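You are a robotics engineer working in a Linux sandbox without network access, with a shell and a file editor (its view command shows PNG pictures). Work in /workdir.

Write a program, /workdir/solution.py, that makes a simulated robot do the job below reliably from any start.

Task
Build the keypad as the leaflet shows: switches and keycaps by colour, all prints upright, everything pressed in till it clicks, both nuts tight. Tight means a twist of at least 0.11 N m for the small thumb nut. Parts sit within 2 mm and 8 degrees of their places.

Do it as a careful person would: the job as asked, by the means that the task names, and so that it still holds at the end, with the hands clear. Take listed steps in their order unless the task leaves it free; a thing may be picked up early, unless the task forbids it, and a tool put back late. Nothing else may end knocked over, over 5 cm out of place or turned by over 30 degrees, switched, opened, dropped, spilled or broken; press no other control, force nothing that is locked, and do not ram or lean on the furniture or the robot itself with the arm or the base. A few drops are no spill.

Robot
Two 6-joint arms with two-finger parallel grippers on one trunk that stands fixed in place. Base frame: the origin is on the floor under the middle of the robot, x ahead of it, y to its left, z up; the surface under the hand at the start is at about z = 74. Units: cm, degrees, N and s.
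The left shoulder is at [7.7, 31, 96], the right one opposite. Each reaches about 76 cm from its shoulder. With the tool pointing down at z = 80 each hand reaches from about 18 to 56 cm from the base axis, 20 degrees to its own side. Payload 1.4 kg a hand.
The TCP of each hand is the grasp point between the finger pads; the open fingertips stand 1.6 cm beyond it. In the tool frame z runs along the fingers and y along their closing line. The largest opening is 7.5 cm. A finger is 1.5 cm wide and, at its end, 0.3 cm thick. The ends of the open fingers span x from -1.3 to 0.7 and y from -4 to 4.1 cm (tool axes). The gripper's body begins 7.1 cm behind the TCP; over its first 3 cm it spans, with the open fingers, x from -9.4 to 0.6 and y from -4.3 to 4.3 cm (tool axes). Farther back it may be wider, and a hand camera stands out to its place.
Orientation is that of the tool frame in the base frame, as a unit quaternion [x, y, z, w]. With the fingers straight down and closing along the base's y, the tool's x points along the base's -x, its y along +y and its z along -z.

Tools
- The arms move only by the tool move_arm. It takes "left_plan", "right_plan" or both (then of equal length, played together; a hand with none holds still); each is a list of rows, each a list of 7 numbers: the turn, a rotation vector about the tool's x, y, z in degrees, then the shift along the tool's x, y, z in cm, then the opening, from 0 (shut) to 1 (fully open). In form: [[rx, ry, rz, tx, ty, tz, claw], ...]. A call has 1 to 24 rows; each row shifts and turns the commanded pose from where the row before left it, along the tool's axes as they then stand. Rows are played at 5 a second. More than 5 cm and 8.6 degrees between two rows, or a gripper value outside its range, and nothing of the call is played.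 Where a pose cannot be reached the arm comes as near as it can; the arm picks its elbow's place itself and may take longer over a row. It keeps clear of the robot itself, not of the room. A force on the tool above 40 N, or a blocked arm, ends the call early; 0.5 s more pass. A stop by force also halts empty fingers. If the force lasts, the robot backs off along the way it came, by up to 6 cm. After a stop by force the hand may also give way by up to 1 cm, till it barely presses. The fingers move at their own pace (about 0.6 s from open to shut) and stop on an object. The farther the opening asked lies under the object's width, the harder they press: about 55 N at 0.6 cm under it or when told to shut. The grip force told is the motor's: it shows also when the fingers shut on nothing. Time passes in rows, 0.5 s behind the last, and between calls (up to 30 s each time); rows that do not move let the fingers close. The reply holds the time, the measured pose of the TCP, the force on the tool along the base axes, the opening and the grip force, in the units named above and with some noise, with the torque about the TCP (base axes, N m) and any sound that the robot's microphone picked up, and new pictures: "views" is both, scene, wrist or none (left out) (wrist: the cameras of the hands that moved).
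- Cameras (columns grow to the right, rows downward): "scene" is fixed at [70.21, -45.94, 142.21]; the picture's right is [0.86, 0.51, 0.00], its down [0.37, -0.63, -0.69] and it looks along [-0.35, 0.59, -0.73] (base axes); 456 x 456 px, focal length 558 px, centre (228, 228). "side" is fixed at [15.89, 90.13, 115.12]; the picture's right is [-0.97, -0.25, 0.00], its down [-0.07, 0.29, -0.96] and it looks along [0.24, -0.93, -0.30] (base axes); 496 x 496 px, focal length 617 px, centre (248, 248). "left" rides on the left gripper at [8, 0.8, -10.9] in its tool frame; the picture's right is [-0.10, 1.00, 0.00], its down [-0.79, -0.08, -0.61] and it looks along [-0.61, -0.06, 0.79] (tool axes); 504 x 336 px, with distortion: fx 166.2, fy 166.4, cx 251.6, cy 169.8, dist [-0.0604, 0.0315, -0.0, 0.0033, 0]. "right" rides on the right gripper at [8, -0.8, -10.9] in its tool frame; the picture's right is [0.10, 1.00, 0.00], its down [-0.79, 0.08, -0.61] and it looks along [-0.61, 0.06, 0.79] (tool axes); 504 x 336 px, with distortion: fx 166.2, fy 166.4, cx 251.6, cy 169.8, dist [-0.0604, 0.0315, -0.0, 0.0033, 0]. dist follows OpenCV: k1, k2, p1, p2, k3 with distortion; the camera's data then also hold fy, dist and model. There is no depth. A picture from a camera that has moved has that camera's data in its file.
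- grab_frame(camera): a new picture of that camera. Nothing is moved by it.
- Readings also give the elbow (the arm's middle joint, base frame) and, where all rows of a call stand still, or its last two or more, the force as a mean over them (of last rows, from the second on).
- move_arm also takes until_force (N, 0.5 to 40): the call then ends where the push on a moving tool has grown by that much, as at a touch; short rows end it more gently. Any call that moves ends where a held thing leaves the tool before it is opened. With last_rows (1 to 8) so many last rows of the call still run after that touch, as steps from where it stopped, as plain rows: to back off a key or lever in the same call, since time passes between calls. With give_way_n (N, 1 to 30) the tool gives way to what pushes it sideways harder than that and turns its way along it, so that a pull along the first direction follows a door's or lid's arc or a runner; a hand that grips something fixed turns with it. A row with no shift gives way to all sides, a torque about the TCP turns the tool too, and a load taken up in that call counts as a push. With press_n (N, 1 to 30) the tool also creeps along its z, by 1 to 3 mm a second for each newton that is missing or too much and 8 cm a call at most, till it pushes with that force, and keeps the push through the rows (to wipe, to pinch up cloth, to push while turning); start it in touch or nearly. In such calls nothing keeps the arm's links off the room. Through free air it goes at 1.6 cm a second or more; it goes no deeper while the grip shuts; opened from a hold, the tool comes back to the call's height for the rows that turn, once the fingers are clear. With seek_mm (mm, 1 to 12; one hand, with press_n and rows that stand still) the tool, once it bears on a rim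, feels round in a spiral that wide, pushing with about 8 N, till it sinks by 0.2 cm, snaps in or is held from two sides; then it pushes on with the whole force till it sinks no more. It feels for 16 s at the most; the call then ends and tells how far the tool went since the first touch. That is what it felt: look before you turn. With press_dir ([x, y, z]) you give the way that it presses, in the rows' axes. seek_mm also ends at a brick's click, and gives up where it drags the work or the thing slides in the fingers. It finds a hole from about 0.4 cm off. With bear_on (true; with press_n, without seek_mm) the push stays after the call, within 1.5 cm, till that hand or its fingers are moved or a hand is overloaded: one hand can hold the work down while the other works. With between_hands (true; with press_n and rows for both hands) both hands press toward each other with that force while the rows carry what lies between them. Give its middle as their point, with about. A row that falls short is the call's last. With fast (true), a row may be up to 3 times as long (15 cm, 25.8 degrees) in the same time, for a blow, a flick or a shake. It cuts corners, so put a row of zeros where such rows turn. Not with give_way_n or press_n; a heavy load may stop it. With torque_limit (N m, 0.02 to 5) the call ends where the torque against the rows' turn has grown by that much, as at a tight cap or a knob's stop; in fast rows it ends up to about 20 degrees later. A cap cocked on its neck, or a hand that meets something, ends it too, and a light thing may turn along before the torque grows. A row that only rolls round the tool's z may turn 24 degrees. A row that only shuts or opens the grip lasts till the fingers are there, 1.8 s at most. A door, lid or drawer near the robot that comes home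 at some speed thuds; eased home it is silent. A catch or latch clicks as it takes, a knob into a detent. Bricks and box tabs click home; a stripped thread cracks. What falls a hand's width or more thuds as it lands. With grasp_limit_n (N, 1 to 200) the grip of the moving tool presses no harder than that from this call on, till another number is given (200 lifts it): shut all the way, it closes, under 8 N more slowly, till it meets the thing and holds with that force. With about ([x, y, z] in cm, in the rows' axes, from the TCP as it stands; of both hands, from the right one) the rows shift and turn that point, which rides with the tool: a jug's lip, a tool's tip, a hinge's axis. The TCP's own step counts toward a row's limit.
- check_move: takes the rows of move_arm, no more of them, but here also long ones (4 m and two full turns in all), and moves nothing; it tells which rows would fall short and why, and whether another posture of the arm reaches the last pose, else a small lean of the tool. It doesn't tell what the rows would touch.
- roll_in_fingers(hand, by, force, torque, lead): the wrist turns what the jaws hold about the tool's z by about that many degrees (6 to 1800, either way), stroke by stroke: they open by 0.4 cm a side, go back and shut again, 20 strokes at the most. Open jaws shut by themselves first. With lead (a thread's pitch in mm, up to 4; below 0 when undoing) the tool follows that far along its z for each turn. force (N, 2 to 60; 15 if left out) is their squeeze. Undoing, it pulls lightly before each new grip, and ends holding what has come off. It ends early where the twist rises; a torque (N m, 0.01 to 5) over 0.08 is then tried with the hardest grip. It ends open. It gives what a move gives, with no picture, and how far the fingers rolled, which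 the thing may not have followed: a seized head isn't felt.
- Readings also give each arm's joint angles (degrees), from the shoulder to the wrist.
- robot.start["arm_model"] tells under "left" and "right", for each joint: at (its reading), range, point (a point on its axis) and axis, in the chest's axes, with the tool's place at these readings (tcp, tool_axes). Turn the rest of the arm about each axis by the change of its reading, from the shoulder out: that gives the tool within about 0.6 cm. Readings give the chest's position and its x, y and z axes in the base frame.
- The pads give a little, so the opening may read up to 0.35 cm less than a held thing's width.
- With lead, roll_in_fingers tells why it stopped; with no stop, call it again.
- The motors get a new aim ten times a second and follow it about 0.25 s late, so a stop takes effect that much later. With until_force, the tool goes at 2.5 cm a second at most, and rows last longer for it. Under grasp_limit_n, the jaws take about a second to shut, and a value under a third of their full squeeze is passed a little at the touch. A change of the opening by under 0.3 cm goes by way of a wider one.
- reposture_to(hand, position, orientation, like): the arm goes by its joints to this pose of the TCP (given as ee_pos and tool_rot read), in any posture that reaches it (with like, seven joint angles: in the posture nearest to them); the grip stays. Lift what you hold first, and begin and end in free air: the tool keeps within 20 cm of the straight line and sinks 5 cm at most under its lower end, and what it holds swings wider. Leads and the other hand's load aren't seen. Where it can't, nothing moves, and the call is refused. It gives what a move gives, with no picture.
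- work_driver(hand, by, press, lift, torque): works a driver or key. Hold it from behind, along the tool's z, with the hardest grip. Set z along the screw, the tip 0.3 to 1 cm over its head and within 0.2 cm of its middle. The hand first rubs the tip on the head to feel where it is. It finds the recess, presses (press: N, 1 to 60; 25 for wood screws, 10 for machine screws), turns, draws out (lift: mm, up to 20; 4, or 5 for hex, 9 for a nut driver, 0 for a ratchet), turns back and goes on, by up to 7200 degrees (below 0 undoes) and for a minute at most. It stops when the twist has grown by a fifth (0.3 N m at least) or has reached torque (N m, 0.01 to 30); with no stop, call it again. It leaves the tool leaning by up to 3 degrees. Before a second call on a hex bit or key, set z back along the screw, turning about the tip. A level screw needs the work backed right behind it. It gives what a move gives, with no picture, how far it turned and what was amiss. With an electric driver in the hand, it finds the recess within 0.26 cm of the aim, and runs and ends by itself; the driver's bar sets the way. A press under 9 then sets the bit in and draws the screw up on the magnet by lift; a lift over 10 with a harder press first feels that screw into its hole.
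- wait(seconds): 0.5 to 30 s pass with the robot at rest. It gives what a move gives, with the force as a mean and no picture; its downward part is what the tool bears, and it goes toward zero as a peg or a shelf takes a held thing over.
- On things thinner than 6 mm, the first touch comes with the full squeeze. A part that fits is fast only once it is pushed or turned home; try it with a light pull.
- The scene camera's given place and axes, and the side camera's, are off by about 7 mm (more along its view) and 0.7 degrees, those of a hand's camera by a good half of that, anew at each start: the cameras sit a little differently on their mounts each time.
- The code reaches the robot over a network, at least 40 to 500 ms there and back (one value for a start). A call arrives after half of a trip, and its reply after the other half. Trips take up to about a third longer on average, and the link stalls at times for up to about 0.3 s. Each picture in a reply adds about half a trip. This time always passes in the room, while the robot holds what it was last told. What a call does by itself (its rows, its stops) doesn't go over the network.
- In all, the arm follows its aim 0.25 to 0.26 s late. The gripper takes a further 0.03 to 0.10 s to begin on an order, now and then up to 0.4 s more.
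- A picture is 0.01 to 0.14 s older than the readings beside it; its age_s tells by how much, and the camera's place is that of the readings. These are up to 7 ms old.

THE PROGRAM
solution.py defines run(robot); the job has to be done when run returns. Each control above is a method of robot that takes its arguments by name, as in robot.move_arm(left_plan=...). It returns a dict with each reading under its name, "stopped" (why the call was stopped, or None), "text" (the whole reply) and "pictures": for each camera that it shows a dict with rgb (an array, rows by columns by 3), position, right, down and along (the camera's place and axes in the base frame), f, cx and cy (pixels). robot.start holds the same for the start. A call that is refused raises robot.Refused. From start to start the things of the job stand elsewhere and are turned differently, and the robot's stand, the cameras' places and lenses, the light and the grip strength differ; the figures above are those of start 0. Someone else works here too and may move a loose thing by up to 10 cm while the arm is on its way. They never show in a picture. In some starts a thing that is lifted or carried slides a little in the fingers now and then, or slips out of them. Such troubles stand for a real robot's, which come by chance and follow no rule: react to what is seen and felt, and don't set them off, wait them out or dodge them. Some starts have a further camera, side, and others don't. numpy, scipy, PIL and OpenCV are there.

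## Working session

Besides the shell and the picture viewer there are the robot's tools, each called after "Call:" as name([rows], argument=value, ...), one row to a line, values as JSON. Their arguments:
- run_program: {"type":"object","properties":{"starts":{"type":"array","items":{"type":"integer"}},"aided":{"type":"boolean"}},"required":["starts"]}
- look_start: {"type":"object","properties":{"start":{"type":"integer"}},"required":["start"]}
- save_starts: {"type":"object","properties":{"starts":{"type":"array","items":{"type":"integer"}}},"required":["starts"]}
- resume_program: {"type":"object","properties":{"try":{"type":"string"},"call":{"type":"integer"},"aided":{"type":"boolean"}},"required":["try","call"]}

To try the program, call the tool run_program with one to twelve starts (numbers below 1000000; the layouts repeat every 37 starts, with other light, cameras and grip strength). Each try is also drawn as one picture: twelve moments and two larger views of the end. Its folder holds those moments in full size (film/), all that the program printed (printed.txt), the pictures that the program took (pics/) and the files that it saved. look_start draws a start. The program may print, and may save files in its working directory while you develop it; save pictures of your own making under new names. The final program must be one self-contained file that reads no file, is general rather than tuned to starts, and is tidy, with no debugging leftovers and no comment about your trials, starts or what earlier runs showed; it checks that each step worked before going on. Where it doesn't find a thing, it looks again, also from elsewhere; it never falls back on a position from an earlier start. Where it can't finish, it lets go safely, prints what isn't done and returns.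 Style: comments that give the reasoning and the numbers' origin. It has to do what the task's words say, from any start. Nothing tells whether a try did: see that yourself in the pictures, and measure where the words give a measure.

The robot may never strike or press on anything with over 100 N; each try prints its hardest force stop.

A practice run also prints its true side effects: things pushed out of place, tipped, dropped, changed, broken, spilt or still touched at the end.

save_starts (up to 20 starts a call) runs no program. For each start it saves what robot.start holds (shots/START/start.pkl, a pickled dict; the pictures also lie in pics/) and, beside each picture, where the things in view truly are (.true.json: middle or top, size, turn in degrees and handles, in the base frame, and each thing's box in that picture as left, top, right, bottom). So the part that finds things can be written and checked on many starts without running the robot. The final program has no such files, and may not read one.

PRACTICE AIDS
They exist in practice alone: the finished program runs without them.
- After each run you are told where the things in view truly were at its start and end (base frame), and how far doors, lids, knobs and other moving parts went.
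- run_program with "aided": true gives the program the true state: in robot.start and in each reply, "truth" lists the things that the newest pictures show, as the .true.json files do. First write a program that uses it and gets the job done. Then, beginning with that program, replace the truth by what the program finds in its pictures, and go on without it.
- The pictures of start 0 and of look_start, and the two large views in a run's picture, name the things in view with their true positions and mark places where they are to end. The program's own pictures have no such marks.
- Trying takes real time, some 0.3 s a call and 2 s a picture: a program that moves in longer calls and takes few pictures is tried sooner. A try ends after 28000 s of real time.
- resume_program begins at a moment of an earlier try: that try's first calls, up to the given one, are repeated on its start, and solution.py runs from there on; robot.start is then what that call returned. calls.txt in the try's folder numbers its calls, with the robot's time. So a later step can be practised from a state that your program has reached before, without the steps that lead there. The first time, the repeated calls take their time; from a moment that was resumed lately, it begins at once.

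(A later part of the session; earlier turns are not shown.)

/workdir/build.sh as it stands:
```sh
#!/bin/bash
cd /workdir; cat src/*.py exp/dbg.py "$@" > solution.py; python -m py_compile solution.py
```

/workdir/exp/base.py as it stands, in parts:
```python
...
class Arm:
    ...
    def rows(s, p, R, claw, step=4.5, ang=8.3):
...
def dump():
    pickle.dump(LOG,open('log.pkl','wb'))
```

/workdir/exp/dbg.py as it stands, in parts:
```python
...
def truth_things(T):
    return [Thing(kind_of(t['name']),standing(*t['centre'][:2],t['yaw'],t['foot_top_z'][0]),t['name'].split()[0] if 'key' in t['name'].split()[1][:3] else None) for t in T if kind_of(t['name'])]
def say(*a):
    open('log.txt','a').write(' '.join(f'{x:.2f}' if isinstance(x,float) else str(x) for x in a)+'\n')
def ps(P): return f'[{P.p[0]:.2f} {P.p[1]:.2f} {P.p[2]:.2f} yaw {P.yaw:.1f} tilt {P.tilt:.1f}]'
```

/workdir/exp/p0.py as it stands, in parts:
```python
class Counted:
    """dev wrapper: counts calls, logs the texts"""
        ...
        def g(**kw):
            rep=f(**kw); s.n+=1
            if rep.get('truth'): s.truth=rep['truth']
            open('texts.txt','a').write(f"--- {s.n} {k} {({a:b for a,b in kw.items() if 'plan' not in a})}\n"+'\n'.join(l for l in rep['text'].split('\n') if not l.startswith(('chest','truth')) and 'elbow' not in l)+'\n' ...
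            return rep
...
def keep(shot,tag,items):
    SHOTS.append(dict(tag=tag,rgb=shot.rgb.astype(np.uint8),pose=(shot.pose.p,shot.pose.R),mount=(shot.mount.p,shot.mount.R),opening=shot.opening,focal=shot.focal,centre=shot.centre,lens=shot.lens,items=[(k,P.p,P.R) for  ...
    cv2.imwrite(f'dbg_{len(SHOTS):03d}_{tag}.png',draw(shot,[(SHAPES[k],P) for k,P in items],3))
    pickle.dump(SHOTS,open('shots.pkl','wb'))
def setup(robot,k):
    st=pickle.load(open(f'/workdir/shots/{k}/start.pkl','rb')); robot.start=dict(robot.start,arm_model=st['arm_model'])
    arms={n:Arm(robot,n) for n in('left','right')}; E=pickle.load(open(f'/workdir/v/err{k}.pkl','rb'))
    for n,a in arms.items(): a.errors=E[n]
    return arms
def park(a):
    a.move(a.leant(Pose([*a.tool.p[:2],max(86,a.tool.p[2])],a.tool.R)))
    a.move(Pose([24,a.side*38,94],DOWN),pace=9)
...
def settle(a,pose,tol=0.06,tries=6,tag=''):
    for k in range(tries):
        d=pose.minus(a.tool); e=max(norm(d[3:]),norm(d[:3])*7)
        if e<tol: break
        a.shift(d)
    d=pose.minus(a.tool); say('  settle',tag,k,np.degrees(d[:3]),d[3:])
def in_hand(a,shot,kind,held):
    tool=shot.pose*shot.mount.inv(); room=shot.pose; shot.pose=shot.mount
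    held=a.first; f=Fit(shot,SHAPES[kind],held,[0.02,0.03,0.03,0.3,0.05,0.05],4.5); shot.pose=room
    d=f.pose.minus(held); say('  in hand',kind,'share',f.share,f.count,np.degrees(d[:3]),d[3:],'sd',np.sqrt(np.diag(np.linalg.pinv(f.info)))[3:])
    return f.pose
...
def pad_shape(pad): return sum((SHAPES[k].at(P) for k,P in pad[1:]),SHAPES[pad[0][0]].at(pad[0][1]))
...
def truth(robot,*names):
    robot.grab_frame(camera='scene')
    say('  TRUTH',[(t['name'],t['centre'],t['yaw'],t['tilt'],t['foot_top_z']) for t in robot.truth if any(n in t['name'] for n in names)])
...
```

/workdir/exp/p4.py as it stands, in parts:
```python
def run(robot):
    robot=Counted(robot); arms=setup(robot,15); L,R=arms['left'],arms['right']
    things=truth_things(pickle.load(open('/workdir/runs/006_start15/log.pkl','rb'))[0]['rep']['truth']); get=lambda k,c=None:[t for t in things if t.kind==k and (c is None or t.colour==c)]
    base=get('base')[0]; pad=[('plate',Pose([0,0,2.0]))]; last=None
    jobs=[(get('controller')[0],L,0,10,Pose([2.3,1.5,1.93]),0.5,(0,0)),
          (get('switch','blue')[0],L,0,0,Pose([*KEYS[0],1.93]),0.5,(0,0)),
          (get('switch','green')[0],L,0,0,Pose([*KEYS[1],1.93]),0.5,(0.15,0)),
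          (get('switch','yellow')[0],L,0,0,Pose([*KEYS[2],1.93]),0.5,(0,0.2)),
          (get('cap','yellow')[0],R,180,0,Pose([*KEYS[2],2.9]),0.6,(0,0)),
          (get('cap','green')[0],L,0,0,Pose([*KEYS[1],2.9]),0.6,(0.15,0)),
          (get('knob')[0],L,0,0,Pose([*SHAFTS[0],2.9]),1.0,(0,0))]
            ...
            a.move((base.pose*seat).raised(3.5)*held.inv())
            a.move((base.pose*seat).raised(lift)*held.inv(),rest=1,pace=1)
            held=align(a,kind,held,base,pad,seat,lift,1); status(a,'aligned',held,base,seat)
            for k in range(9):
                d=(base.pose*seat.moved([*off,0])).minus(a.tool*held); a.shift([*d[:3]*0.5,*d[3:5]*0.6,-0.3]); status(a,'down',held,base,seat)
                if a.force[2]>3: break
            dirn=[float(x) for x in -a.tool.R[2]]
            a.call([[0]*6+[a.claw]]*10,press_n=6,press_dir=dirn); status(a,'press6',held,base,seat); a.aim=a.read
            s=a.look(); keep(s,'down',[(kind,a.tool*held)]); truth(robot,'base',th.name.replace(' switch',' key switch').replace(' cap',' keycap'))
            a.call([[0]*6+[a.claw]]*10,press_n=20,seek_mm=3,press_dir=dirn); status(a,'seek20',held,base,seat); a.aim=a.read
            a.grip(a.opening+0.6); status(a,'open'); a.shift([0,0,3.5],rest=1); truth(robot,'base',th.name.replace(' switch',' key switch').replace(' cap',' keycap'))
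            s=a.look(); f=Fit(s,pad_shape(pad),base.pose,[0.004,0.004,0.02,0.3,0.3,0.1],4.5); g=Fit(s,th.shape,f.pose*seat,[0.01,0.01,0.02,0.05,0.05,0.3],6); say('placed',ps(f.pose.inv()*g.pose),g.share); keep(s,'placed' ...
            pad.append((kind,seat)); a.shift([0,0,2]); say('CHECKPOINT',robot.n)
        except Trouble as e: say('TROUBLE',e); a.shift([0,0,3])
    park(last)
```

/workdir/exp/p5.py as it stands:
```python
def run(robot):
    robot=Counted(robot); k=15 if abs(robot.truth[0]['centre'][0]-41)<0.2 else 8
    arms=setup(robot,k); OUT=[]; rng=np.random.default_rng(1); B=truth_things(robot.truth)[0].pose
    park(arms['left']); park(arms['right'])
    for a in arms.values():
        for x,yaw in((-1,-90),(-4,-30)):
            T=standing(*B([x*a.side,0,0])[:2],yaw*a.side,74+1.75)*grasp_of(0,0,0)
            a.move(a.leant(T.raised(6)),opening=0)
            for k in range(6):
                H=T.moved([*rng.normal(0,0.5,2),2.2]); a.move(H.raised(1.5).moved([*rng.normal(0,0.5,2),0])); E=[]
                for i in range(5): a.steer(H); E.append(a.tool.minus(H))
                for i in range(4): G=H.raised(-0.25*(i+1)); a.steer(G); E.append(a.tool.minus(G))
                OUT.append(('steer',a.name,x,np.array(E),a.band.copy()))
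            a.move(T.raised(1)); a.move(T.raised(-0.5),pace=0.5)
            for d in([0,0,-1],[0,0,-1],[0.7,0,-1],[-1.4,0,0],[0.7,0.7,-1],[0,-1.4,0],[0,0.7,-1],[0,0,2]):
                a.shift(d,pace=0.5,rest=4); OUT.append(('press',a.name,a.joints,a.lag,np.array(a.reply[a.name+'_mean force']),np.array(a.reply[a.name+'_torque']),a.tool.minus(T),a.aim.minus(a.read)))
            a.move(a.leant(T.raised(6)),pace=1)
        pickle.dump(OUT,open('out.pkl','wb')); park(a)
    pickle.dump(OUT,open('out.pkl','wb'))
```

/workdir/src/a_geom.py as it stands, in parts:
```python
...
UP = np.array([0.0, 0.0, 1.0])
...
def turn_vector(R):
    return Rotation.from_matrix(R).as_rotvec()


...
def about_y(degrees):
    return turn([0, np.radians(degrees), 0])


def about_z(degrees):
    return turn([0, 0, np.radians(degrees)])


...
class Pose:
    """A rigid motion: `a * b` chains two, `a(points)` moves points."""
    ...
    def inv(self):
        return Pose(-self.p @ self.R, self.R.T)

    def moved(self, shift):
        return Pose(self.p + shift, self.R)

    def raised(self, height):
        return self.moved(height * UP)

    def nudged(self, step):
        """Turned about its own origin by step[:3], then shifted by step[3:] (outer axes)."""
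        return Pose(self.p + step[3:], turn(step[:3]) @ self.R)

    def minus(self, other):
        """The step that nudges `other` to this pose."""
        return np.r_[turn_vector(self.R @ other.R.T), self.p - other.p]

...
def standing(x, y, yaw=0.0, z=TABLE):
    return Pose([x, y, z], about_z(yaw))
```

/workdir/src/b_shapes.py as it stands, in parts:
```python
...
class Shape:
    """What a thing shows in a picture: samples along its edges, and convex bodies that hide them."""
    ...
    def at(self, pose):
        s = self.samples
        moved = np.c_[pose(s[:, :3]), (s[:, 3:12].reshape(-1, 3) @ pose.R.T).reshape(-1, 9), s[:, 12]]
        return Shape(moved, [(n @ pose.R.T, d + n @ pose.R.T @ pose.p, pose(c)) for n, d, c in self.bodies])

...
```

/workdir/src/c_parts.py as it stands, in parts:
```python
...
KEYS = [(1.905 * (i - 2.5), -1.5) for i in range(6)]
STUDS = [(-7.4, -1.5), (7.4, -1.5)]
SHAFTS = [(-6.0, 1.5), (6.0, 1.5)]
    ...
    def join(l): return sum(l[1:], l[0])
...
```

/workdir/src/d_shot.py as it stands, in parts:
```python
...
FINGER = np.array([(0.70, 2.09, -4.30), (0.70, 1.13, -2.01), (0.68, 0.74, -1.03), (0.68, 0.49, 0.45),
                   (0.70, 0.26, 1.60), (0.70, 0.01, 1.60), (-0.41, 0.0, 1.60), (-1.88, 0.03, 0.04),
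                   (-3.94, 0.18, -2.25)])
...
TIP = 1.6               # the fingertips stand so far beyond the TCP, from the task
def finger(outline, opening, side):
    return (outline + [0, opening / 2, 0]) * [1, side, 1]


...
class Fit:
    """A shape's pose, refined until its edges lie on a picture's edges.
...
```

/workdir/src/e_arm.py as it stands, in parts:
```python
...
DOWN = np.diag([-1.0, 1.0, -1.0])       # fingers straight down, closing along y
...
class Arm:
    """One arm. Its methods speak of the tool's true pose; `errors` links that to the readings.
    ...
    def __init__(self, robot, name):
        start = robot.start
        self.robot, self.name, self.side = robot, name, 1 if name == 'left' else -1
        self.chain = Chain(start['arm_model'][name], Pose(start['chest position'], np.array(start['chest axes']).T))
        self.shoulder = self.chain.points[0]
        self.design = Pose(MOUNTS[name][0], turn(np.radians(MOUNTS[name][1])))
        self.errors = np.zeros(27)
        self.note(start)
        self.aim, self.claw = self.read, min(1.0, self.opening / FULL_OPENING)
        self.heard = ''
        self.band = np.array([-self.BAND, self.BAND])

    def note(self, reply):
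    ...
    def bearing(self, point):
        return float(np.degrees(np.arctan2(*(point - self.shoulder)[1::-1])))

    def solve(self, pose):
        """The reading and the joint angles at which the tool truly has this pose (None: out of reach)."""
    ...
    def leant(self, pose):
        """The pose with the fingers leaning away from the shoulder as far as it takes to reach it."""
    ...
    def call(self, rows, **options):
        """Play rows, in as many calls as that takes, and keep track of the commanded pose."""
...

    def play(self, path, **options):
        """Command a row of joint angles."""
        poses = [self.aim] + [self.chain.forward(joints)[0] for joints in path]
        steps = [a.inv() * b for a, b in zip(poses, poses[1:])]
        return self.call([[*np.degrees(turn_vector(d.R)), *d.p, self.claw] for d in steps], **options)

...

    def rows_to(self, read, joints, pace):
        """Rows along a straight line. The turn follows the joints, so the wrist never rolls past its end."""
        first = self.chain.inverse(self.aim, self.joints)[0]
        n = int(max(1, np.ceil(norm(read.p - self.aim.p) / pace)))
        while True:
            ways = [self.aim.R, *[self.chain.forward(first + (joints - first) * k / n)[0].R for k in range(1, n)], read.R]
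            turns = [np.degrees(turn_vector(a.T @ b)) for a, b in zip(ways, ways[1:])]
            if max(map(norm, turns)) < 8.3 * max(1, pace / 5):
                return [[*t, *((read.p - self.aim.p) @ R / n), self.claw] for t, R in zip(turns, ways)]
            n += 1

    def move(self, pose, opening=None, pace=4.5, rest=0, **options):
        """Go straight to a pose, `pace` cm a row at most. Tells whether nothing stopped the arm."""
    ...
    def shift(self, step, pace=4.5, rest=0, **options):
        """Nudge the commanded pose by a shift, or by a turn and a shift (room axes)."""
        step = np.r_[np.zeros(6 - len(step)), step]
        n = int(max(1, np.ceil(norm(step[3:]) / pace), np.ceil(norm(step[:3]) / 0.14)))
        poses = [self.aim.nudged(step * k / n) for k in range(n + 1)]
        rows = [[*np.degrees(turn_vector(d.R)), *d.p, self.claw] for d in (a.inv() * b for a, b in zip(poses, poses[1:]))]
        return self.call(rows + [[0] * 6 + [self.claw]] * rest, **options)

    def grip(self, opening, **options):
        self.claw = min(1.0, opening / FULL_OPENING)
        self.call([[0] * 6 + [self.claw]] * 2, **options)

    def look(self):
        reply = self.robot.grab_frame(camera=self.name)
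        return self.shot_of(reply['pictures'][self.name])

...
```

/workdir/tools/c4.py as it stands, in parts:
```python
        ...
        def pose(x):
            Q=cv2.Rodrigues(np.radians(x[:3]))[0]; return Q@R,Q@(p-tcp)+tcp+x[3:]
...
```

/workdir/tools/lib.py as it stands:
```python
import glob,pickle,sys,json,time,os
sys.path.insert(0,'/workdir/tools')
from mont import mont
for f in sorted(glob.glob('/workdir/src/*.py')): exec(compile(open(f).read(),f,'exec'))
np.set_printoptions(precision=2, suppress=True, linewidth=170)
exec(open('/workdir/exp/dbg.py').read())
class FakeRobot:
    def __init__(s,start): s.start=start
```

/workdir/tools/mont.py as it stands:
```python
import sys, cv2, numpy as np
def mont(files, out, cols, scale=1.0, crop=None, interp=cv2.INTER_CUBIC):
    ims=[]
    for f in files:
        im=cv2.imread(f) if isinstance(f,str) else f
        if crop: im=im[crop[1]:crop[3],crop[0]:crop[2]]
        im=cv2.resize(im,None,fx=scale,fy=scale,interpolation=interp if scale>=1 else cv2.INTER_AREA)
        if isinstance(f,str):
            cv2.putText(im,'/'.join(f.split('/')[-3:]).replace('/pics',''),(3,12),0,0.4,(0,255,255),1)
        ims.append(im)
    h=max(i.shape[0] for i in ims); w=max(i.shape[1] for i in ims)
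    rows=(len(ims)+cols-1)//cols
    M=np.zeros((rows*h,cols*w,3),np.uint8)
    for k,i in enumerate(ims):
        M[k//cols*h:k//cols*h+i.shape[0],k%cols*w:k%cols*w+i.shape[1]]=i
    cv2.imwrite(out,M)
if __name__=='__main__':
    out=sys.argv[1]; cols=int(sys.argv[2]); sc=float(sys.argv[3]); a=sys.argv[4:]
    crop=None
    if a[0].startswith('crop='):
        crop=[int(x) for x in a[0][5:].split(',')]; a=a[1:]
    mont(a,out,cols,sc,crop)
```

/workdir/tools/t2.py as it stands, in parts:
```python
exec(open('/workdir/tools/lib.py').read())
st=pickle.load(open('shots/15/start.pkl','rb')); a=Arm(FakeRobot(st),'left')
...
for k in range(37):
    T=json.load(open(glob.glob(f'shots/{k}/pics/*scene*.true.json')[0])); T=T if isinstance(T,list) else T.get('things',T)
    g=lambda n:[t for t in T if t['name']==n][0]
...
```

```bash
cd /workdir; cat > src/g_plan.py <<'E'


# ---------------------------------------------------------------- choosing a grasp

# Per kind: the fingertips' height above the part's foot, its width along its x and y,
# the step (degrees) between the ways the jaws may close on it, and the step of its symmetry.
HOLDS = {'board': (-0.2, 16.8, 5.6, 180, 360), 'plate': (0.0, 16.8, 5.6, 180, 360),
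         'nut': (0.25, 1.6, 1.6, 30, 30), 'knob': (0.4, 1.95, 1.95, 30, 30),
         'display': (0.7, 3.9, 1.85, 90, 360), 'controller': (0.7, 3.4, 1.75, 90, 360),
         'switch': (0.55, 1.55, 1.55, 90, 90), 'cap': (0.2, 1.8, 1.8, 90, 360)}
LEANS = (0, 8, -8, 16, -16, 24, 32, 39)


def hand_points(opening):
    """Points on the fingers, the gripper's body (from the task) and the camera, in tool axes."""
    outline = np.vstack([np.linspace(a, b, 5) for a, b in zip(FINGER, FINGER[1:])])
    outline = np.vstack([outline, outline[outline[:, 0] < 0] + [0, 0.25, 0], outline * [1, 0, 1]])
    body = [(x, y, -7.1) for x in np.linspace(-9.4, 0.6, 6) for y in (-4.3, 0, 4.3)]
    camera = [(x, y, -9.0) for x in (6, 10) for y in (-2.5, 2.5)]
    return np.vstack([finger(outline, opening, -1), finger(outline, opening, 1), body, camera])


def gap(points, shape):
    """The least distance from the points to a shape's bodies (a lower bound; below 0 inside)."""
    return min(((points @ normals.T - offsets).max(1).min() for normals, offsets, _ in shape.bodies), default=9.0)


class Grasp:
    """A way to hold a part: the jaws are turned by `heading` about the part's upright and
    lean by `lean` about their closing line. `tool` is the tool's pose in the part's frame."""

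    def __init__(self, arm, kind, heading, lean):
        height, length, width, _, _ = HOLDS[kind]
        self.arm, self.kind, self.heading, self.lean = arm, kind, heading, lean
        self.width = width if heading % 180 == 0 else length
        R = about_z(heading) @ about_y(-lean) @ DOWN
        # The tip's middle is at tool x = 0.15; a lean brings one of its corners, 0.55 off, down.
        self.tool = Pose((height + 0.55 * abs(np.sin(np.radians(lean)))) * UP - R @ [0.15, 0, TIP], R)

    def strain(self, pose, others, spare):
        """How awkward this grasp is with the part at `pose` and the jaws `spare` cm wider than it."""
        tool = pose * self.tool
        joints = self.arm.solve(tool.raised(2.5))[1]
        if joints is None or abs(joints[5]) > 112 or joints[2] < 20:
            return np.inf
        room = gap(tool(hand_points(self.width + spare)), others)
        return (max(0, 60 - joints[2]) / 20) ** 2 + (max(0, abs(joints[5]) - 85) / 25) ** 2 \
            + (max(0, 0.15 - room) / 0.1) ** 2


def best_grasps(arms, kind, source, target, at_source, at_target):
    """(cost, the grasp at the source, the same hold at the target) with the least strain.
    The two differ by a turn that the part's symmetry allows."""
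    step, symmetry = HOLDS[kind][3:]
    best = (np.inf, None, None)
    for lean in LEANS:
        cost = (lean / 20) ** 2 + abs(lean) / 40
        for arm in arms if cost < best[0] else ():
            grasps = [Grasp(arm, kind, heading, lean) for heading in range(0, 360, step)]
            picks = [(g.strain(source, at_source, 1.4), g) for g in grasps]
            if min(s for s, _ in picks) + cost < best[0]:
                places = [(g.strain(target, at_target, 0.5) + 0.5 * (g.heading % 180 > 0), g) for g in grasps]
                best = min([best] + [(cost + s + t, a, b) for s, a in picks for t, b in places
                                     if (a.heading - b.heading) % symmetry == 0], key=lambda plan: plan[0])
    return best
E
cat > tools/t3.py <<'E'
exec(open('/workdir/tools/lib.py').read())
NONE=Shape([],[])
for k in range(37):
    st=pickle.load(open(f'shots/{k}/start.pkl','rb')); arms=[Arm(FakeRobot(st),n) for n in('left','right')]
    T=json.load(open(glob.glob(f'shots/{k}/pics/*scene*.true.json')[0])); T=T if isinstance(T,list) else T.get('things',T)
    th=truth_things(T); base=th[0]; out=[]; n={'nut':0,'knob':0}; t0=time.time()
    C=['blue','green','yellow','orange','red','white']
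    for t in th[1:]:
        if t.kind in n: xy=(STUDS if t.kind=='nut' else SHAFTS)[n[t.kind]]; n[t.kind]+=1
        elif t.colour in C: xy=KEYS[C.index(t.colour)]
        else: xy=dict(display=(-2.2,1.5),controller=(2.3,1.5)).get(t.kind,(0,0))
        c,a,b=best_grasps(arms,t.kind,t.pose,base.pose*Pose([*xy,2.5]),NONE,NONE)
        out.append(f'{t.kind[:3]}:'+(f'{a.arm.name[0]}{a.lean}/{c:.0f}' if a else 'XX'))
    print(k,f'{time.time()-t0:.0f}s',' '.join(out))
E
python tools/t3.py
```

```text
0 3s boa:l0/0 pla:l0/0 nut:l0/0 kno:l0/1 nut:r0/0 kno:r16/2 dis:r0/0 con:XX swi:l0/0 cap:r8/1 swi:l0/0 cap:r0/0 swi:l0/0 cap:r0/0 swi:l0/0
1 7s boa:l8/0 pla:l16/1 nut:l0/0 kno:l24/2 nut:r32/3 kno:l24/2 dis:XX con:l32/3 swi:l16/1 cap:l16/1 swi:l0/0 cap:r16/2 swi:l0/0 cap:l0/2 swi:l8/0
2 4s boa:l0/0 pla:l0/0 nut:l0/0 kno:l0/0 nut:r-8/2 kno:r0/0 dis:l8/0 con:l-8/2 swi:l0/0 cap:r8/1 swi:l0/0 cap:l0/0 swi:l0/0 cap:l-16/3 swi:l0/0
3 3s boa:XX pla:r0/0 nut:l0/0 kno:r0/0 nut:r32/3 kno:r0/0 dis:r0/0 con:r0/1 swi:l0/0 cap:r0/0 swi:l0/0 cap:r0/0 swi:r-16/2 cap:r0/0 swi:r0/0
4 6s boa:XX pla:l0/0 nut:l0/0 kno:l24/2 nut:r24/2 kno:l39/5 dis:l16/2 con:l24/4 swi:l0/0 cap:XX swi:l0/0 cap:r8/1 swi:l0/0 cap:l0/0 swi:l0/0
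5 7s boa:l8/1 pla:l8/4 nut:l16/1 kno:l0/0 nut:r39/5 kno:l24/3 dis:l39/7 con:l16/2 swi:l0/0 cap:XX swi:l0/0 cap:l32/3 swi:l24/3 cap:l16/2 swi:l8/1
6 6s boa:r0/0 pla:r16/2 nut:l24/2 kno:l24/3 nut:r0/0 kno:r0/1 dis:XX con:r32/4 swi:l16/1 cap:r32/4 swi:r0/0 cap:r0/0 swi:l24/2 cap:r0/0 swi:r0/0
7 10s boa:r39/7 pla:l32/4 nut:l24/3 kno:l24/2 nut:r24/3 kno:l24/2 dis:l39/6 con:l8/0 swi:l24/2 cap:l-8/4 swi:l16/1 cap:l24/3 swi:l32/4 cap:l8/2 swi:l8/1
8 4s boa:l0/0 pla:l0/0 nut:l0/0 kno:l0/0 nut:r16/2 kno:l8/1 dis:l0/1 con:l24/2 swi:l0/0 cap:l-16/3 swi:l0/0 cap:l8/1 swi:l0/0 cap:l0/0 swi:l0/0
9 6s boa:l0/1 pla:r24/3 nut:l24/3 kno:l0/0 nut:r32/4 kno:l24/2 dis:l16/3 con:l24/3 swi:l0/0 cap:l24/3 swi:l0/0 cap:r24/3 swi:l8/1 cap:XX swi:l8/1
10 6s boa:l0/0 pla:l0/0 nut:l-8/2 kno:l0/1 nut:r24/2 kno:l24/2 dis:l0/0 con:l32/4 swi:l-8/1 cap:l0/0 swi:l0/0 cap:l32/5 swi:l0/0 cap:l-8/3 swi:l0/0
11 5s boa:XX pla:l0/0 nut:l24/2 kno:l0/0 nut:r16/1 kno:l0/0 dis:l-16/2 con:l8/0 swi:l0/0 cap:r16/2 swi:l0/0 cap:r16/1 swi:l16/1 cap:l0/0 swi:l0/0
12 7s boa:r0/0 pla:l24/2 nut:r24/2 kno:r0/1 nut:r-8/2 kno:r0/0 dis:l32/5 con:l16/2 swi:l24/3 cap:r16/1 swi:r8/0 cap:r8/1 swi:r16/1 cap:XX swi:l16/1
13 2s boa:l0/0 pla:l0/0 nut:l0/0 kno:l0/0 nut:r0/1 kno:l0/0 dis:l8/2 con:l0/0 swi:l0/0 cap:r16/2 swi:l0/0 cap:l8/0 swi:l0/0 cap:l0/0 swi:l0/0
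14 2s boa:r0/0 pla:r0/0 nut:l0/0 kno:l8/0 nut:r0/0 kno:r0/0 dis:r0/1 con:r0/0 swi:l0/0 cap:r0/0 swi:r0/0 cap:r0/0 swi:l8/1 cap:r0/0 swi:r0/0
15 4s boa:r0/0 pla:r0/0 nut:l24/2 kno:l0/0 nut:r0/0 kno:r0/0 dis:XX con:l24/3 swi:l0/0 cap:r16/1 swi:l0/0 cap:r8/1 swi:l0/0 cap:XX swi:r8/1
16 2s boa:l0/0 pla:l-16/2 nut:l0/0 kno:l0/0 nut:r0/0 kno:l0/0 dis:l8/1 con:l8/0 swi:l0/0 cap:l0/1 swi:l0/0 cap:l0/0 swi:l0/0 cap:l0/0 swi:l0/0
17 4s boa:l0/0 pla:r16/1 nut:l0/1 kno:l0/0 nut:r16/1 kno:l0/0 dis:l16/5 con:l0/1 swi:l0/0 cap:l8/0 swi:l0/0 cap:l8/0 swi:l0/0 cap:l0/0 swi:l0/0
18 8s boa:l8/0 pla:r16/1 nut:l0/1 kno:l32/4 nut:r24/2 kno:l-8/2 dis:XX con:XX swi:l0/0 cap:r24/2 swi:l0/0 cap:XX swi:l32/3 cap:XX swi:l16/1
19 9s boa:l-16/2 pla:r16/1 nut:l32/4 kno:r24/3 nut:r24/3 kno:l8/1 dis:XX con:l16/2 swi:l32/4 cap:XX swi:r16/2 cap:r8/1 swi:l-16/3 cap:r16/1 swi:r16/2
20 3s boa:XX pla:r0/0 nut:l-8/1 kno:r0/1 nut:r0/0 kno:r0/0 dis:r0/0 con:l16/1 swi:l0/0 swi:l0/0 cap:r0/0 swi:l0/0 cap:r0/0 swi:r0/0 cap:r0/0
21 3s boa:l16/1 pla:l16/1 nut:l0/0 kno:l0/0 nut:r0/0 kno:r0/1 dis:l0/0 con:l16/2 swi:l0/0 cap:r8/1 swi:l0/0 cap:r0/0 swi:l0/0 cap:r0/0 swi:l0/0
22 3s boa:l-8/1 pla:l0/0 nut:l0/0 kno:l0/0 nut:r24/3 kno:r8/1 dis:l0/1 con:l0/0 swi:l0/0 cap:l-16/2 swi:l0/0 cap:l0/0 swi:l0/0 cap:l0/0 swi:l0/0
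23 6s boa:l0/0 pla:XX nut:l0/0 kno:l39/5 nut:r32/4 kno:l16/1 dis:l24/2 con:l8/1 swi:l0/0 cap:l24/3 swi:l0/0 cap:l24/2 swi:l-8/1 cap:l0/0 swi:l0/0
24 2s boa:XX pla:r0/0 nut:l0/0 kno:l0/0 nut:r0/0 kno:l8/1 dis:r0/0 con:r16/1 swi:l0/0 cap:r0/0 swi:l0/0 cap:r0/0 swi:l0/0 cap:r0/1 swi:l0/0
25 4s boa:r8/1 pla:l0/0 nut:l0/0 kno:l0/0 nut:l0/0 kno:r16/2 dis:l16/1 con:l16/2 swi:l0/0 cap:XX swi:l0/0 cap:r16/1 swi:l0/0 cap:XX swi:l0/0
26 3s boa:l-16/2 pla:l0/0 nut:l0/0 kno:l0/0 nut:r0/0 kno:l0/1 dis:l0/2 con:l0/0 swi:l8/0 cap:XX swi:l0/0 cap:l-8/1 swi:l0/0 cap:l0/1 swi:l0/0
27 6s boa:l0/0 pla:l0/0 nut:l24/2 kno:l0/0 nut:r32/4 kno:l0/1 dis:l32/5 con:r39/5 swi:l8/0 cap:l24/2 swi:l0/0 cap:XX swi:l0/0 cap:r24/2 swi:l16/1
28 6s boa:l0/0 pla:l16/2 nut:l0/0 kno:l0/0 nut:r-8/1 kno:l24/2 dis:r39/7 con:r16/2 swi:l0/0 cap:r16/2 swi:l0/0 cap:l8/0 swi:l0/0 cap:XX swi:l0/0
29 6s boa:r8/0 pla:r0/1 nut:l24/2 kno:l39/5 nut:r0/0 kno:r24/3 dis:r16/1 con:XX swi:l16/1 cap:r8/0 swi:l0/0 cap:r0/0 swi:l24/3 cap:r0/0 swi:l8/0
30 8s boa:r0/1 pla:r0/1 nut:l32/4 kno:r24/2 nut:r24/2 kno:r0/1 dis:l32/4 con:r32/4 swi:l16/2 cap:r8/1 swi:l24/2 cap:r8/0 swi:l32/3 cap:r0/0 swi:r16/2
31 6s boa:l-8/1 pla:l0/1 nut:l24/2 kno:l16/1 nut:r24/3 kno:l0/1 dis:l32/4 con:l16/2 swi:l0/0 cap:l32/3 swi:l0/0 cap:l0/0 swi:l0/0 cap:l0/0 swi:l0/0
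32 7s boa:l8/0 pla:XX nut:l0/0 kno:l16/2 nut:r16/2 kno:r0/1 dis:XX con:r24/3 swi:l0/0 cap:r24/2 swi:l0/0 cap:r16/2 swi:l0/0 cap:r16/2 swi:l24/2
33 6s boa:l0/0 pla:XX nut:l-16/2 kno:l0/0 nut:r-8/1 kno:r24/3 dis:r16/1 con:r16/1 swi:l0/0 cap:r16/1 swi:l0/0 cap:r8/0 swi:l0/0 cap:l0/0 swi:l0/0
34 8s boa:XX pla:r0/1 nut:l24/3 kno:r0/0 nut:r-8/2 kno:r24/2 dis:l39/5 con:l39/7 swi:l24/2 cap:r-8/2 swi:r0/0 cap:XX swi:l16/1 cap:r8/0 swi:l8/1
35 7s boa:l0/0 pla:r16/1 nut:l0/0 kno:l24/2 nut:r32/3 kno:r32/3 dis:l16/1 con:XX swi:l24/2 cap:l16/2 swi:l0/0 cap:r16/1 swi:l0/0 cap:r16/1 swi:l0/0
36 2s boa:l0/0 pla:r16/1 nut:l0/0 kno:l0/0 nut:l0/0 kno:l0/0 dis:l0/0 con:l0/0 swi:l0/0 cap:l0/1 swi:l0/0 cap:l0/0 swi:l0/0 cap:l0/0 swi:l0/0
```

```bash
cd /workdir; python - <<'E'
import re
s=open('src/e_arm.py').read()
a=s.index('    def play(self, path'); b=s.index('    def rows_to(')
s=s[:a]+'''    def follow(self, poses, rest=0, **options):
        """Command a row of near poses (as they are to be read), then stand still for some rows."""
        steps = [a.inv() * b for a, b in zip([self.aim, *poses], poses)] + [Pose()] * rest
        return self.call([[*np.degrees(turn_vector(d.R)), *d.p, self.claw] for d in steps], **options)

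'''+s[b:]
a=s.index('        poses = [self.aim.nudged(step * k / n) for k in range(n + 1)]'); b=s.index('    def grip(')
s=s[:a]+'''        return self.follow([self.aim.nudged(step * (k + 1) / n) for k in range(n)], rest, **options)

'''+s[b:]
s=s.replace("        self.band = np.array([-self.BAND, self.BAND])\n","")
open('src/e_arm.py','w').write(s)
E
cat > exp/p7.py <<'E'
NONE=Shape([],[]); REC=[]
def resync(a):
    # estimate the hidden aim: mean reading over opposite approaches
    E=[]
    for s in(1,-1,1,-1):
        d=s*np.array([0.03,0.03,0.04,1.0,1.0,2.0]); a0=a.aim; a.follow([a0.nudged(d),a0.nudged(d),a0.nudged(d/2),a0],1); E.append(a.read.minus(a.aim))
    say('resync',np.mean(E,0)); a.aim=a.aim.nudged(np.mean(E,0)-[0,0,0,0,0,-0.15])
def pick2(a,th,g):
    G=g.tool; op=min(7.5,g.width+1.4)
    a.move(a.leant((th.pose*G).raised(6)),opening=op,pace=9); a.move((th.pose*G).raised(2.5),rest=1)
    s=a.look(); sp=[0.02,0.02,0.03,0.3,0.3,0.15] if th.kind in('board','plate') else [0.003,0.003,0.1 if th.kind not in('nut','knob') else 1e-4,0.3,0.3,0.03]
    f=Fit(s,th.shape,th.pose,sp,6); say('pick',th.name,a.name,g.heading,g.lean,ps(th.pose),'->',ps(f.pose),f.share,f.count); th.pose=f.pose; keep(s,'pick_'+th.kind,[(th.kind,th.pose)])
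    T=th.pose*G; a.move(T.raised(0.6),pace=2); d=T.raised(0.6).minus(a.tool); a.shift(d+[0,0,0,0,0,-0.55],pace=1); settle(a,T,0.1,3)
    held=a.tool.inv()*th.pose; a.grip(0); say('  grip',a.opening,'F',a.force)
    a.first=held=Pose([held.p[0],0,held.p[2]],G.inv().R)
    a.move(T.raised(2.5),pace=1.5,rest=1); s=a.look(); held=in_hand(a,s,th.kind,held); keep(s,'held_'+th.kind,[(th.kind,a.tool*held)]); a.move(a.leant(T.raised(6)))
    return held
def peck(a,goal,bias,drop):
    c=a.solve(goal)[0].nudged(bias); out=about_z(a.bearing(goal.p)); side=np.r_[out@[0.012,0,0.025*a.side],out@[0,0.45,0]]
    up=np.array([0,0,0,0,0,1.0])
    a.follow([c.nudged(1.7*up),c.nudged(1.9*up+side),c.nudged(1.9*up+side),c.nudged(1.5*up+side/2),c.nudged(1.0*up),c.nudged(0.5*up),c]+([c.nudged(-drop/2*up),c.nudged(-drop*up)] if drop else []))
    return a.tool.minus(goal)
def wiggle(a,r,turns=2):
    c=a.aim; n=6*turns+5
    a.follow([c.moved(r*min(1,(k+1)/3,(n-1-k)/3)*np.array([np.cos(k*np.pi/3),np.sin(k*np.pi/3),0])) for k in range(n)])
RIM=dict(switch=2.42,display=2.42,controller=2.42,cap=3.45,knob=3.85,nut=3.25)
def run(robot):
    robot=Counted(robot); arms=setup(robot,15); L,R=arms['left'],arms['right']; rng=np.random.default_rng(0)
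    things=truth_things(pickle.load(open('/workdir/runs/006_start15/log.pkl','rb'))[0]['rep']['truth']); get=lambda k,c=None:[t for t in things if t.kind==k and (c is None or t.colour==c)]
    base=get('base')[0]; pad=[('plate',Pose([0,0,2.0]))]; last=None; resync(L); resync(R)
    d=get('display')[0]; d.pose=standing(*d.pose.p[:2],d.pose.yaw+180)
    jobs=[(get('switch','green')[0],Pose([*KEYS[1],1.95],about_z(0))),(get('cap','yellow')[0],Pose([*KEYS[1],3.1],about_z(180))),(get('controller')[0],Pose([2.3,1.5,1.93])),(d,Pose([-2.2,1.5,1.93])),
          (get('knob')[0],Pose([*SHAFTS[0],2.9])),(get('nut')[1],Pose([*STUDS[1],2.45]))]
    for th,seat in jobs:
        try:
            kind=th.kind; cost,g,h=best_grasps([L,R],kind,th.pose,base.pose*seat,NONE,NONE); a=g.arm
            if last not in(None,a): park(last)
            last=a; seat=seat*Pose(R=about_z(h.heading-g.heading)); say('plan',cost,g.heading,h.heading)
            held=pick2(a,th,g); rim=RIM[kind]-seat.p[2]
            a.move(a.leant((base.pose*seat).raised(5)*held.inv()))
            a.move((base.pose*seat).raised(rim+0.8)*held.inv(),rest=1,pace=2)
            s=a.look(); f=Fit(s,pad_shape(pad),standing(*base.pose.p[:2],base.pose.yaw),[0.004,0.004,0.02,0.3,0.3,0.1],4.5,behind=th.shape.at(a.tool*held)); base.pose=f.pose
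            say('  pad',ps(f.pose),f.share); keep(s,'align_'+kind,[(kind,a.tool*held)]+[(q,base.pose*P) for q,P in pad])
            S=base.pose*seat; goal=S.raised(rim)*held.inv(); bias=np.array([0,0,0,0,0,-0.3])
            def rel(): d=(a.tool*held).p-S.p; return np.r_[d@base.pose.R]
            for k in range(5):
                e=peck(a,goal.raised(0.4),bias,0); bias-=e*(1 if k<1 else 0.7); say('  dry',np.degrees(e[:3]),e[3:])
            for k in range(22):
                off=np.zeros(3) if k<3 else np.r_[rng.normal(0,0.1,2),0]; G=goal.moved(base.pose.R@off)
                e=peck(a,G,bias,0.7); r=rel(); inside=r[2]<rim-0.17
                if not inside: bias[:5]-=0.5*e[:5]
                w=[]
                if not inside and k%2:
                    for rad in(0.4,0.6,0.8):
                        wiggle(a,rad); w.append(rel())
                        if w[-1][2]<rim-0.17: break
                say('  peck',k,'off',off[:2],'at',r,'rim',rim,'F',a.force,'snap' if 'snap' in a.heard else '',*w); REC.append((kind,off,r,w)); pickle.dump(REC,open('rec.pkl','wb'))
                if 'snap' in a.heard: break
            for k in range(8):
                if rel()[2]<rim-0.17: break
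                e=peck(a,goal.moved(np.r_[rng.normal(0,0.05,2),0]),bias,0.7); say('  again',rel())
            s=a.look(); keep(s,'down',[(kind,a.tool*held)])
            for k in range(8 if kind!='nut' else 2):
                a.shift([0,0,-0.8],pace=0.4,rest=2); say('  press',rel(),a.reply[a.name+'_mean force'],[l for l in a.heard.split('\n') if 'heard' in l])
                if 'snap' in a.heard: break
            a.follow([a.aim.nudged(a.read.minus(a.aim)*f) for f in(0.45,0.9)]); say('  eased',rel())
            if kind=='nut': say('CHECKPOINT',robot.n); break
            a.grip(a.opening+0.6); a.shift([0,0,3],rest=1); truth(robot,'base',th.name.replace(' switch',' key switch').replace(' cap',' keycap'))
            s=a.look(); f=Fit(s,pad_shape(pad),base.pose,[0.004,0.004,0.02,0.3,0.3,0.1],4.5); g=Fit(s,th.shape,f.pose*seat,[0.01,0.01,0.02,0.05,0.05,0.3],6); say('placed',ps(f.pose.inv()*g.pose),g.share); keep(s,'placed',[(kind,g.pose)])
            pad.append((kind,seat)); a.move(a.leant(a.tool.raised(3))); say('CHECKPOINT',robot.n)
        except Trouble as e: say('TROUBLE',e); a.shift([0,0,3])
E
./build.sh exp/p0.py exp/p7.py; python -c "import solution"
```

```text
(no output)
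```

Call:
resume_program(try="008_start15", call=120, aided=true)

```text
start 15: the program ran to its end; ended at 991 s after 406 calls; force stops 0; side effects: keypad base is still touched; keypad nut is still touched; picture: runs/016_start15/film.png
truly, at the start (base frame, cm): keypad base middle [41.0, -2.2, 75.7], turned -90.0 degrees; keypad circuit board middle [27.7, 7.4, 76.2], turned -81.0 degrees; switch plate middle [29.3, -12.7, 75.4], turned -96.0 degrees; small thumb nut middle [56.5, 7.9, 74.5], turned -74.0 degrees; black knob middle [23.9, 18.9, 74.7], turned -78.0 degrees; small thumb nut middle [48.0, -16.8, 74.5], turned 115.0 degrees; black knob middle [54.5, -23.8, 74.7], turned -69.0 degrees; blue display module middle [56.1, -8.4, 74.6], turned 72.0 degrees; purple controller module middle [53.5, 2.7, 74.8], turned -84.0 degrees; blue key switch middle [52.5, 15.1, 74.8], turned -92.0 degrees; blue keycap middle [51.5, -5.8, 74.5], turned -174.0 degrees; green key switch middle [37.5, 11.6, 74.8], turned -26.0 degrees; green keycap middle [54.1, -13.8, 74.5], turned -106.0 degrees; yellow key switch middle [51.5, 19.4, 74.8], turned -38.0 degrees; yellow keycap middle [38.0, -14.3, 74.5], turned 73.0 degrees; orange key switch middle [47.5, -2.3, 74.8], turned -116.0 degrees
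truly, at the end (base frame, cm): keypad base middle [40.8, -2.1, 75.7], turned -92.0 degrees; keypad circuit board middle [40.7, -2.2, 76.8], turned -92.0 degrees; switch plate middle [40.7, -2.2, 76.2], turned -92.0 degrees; small thumb nut middle [56.5, 7.9, 74.5], turned -74.0 degrees; black knob middle [42.4, 3.8, 77.7], turned -92.0 degrees; small thumb nut middle [39.6, -9.7, 77.6], turned -90.0 degrees; black knob middle [54.5, -23.8, 74.7], turned -69.0 degrees; blue display module middle [42.3, 0.0, 76.8], turned 87.0 degrees; purple controller module middle [45.3, -5.1, 74.9], turned -89.0 degrees; blue key switch middle [52.5, 15.1, 74.8], turned -92.0 degrees; blue keycap middle [51.5, -5.8, 74.5], turned -174.0 degrees; green key switch middle [39.3, 0.7, 76.7], turned -92.0 degrees; green keycap middle [54.1, -13.8, 74.5], turned -106.0 degrees; yellow key switch middle [51.5, 19.4, 74.8], turned -38.0 degrees; yellow keycap middle [39.3, 0.7, 77.7], turned 88.0 degrees; orange key switch middle [47.5, -2.3, 74.8], turned -116.0 degrees
```

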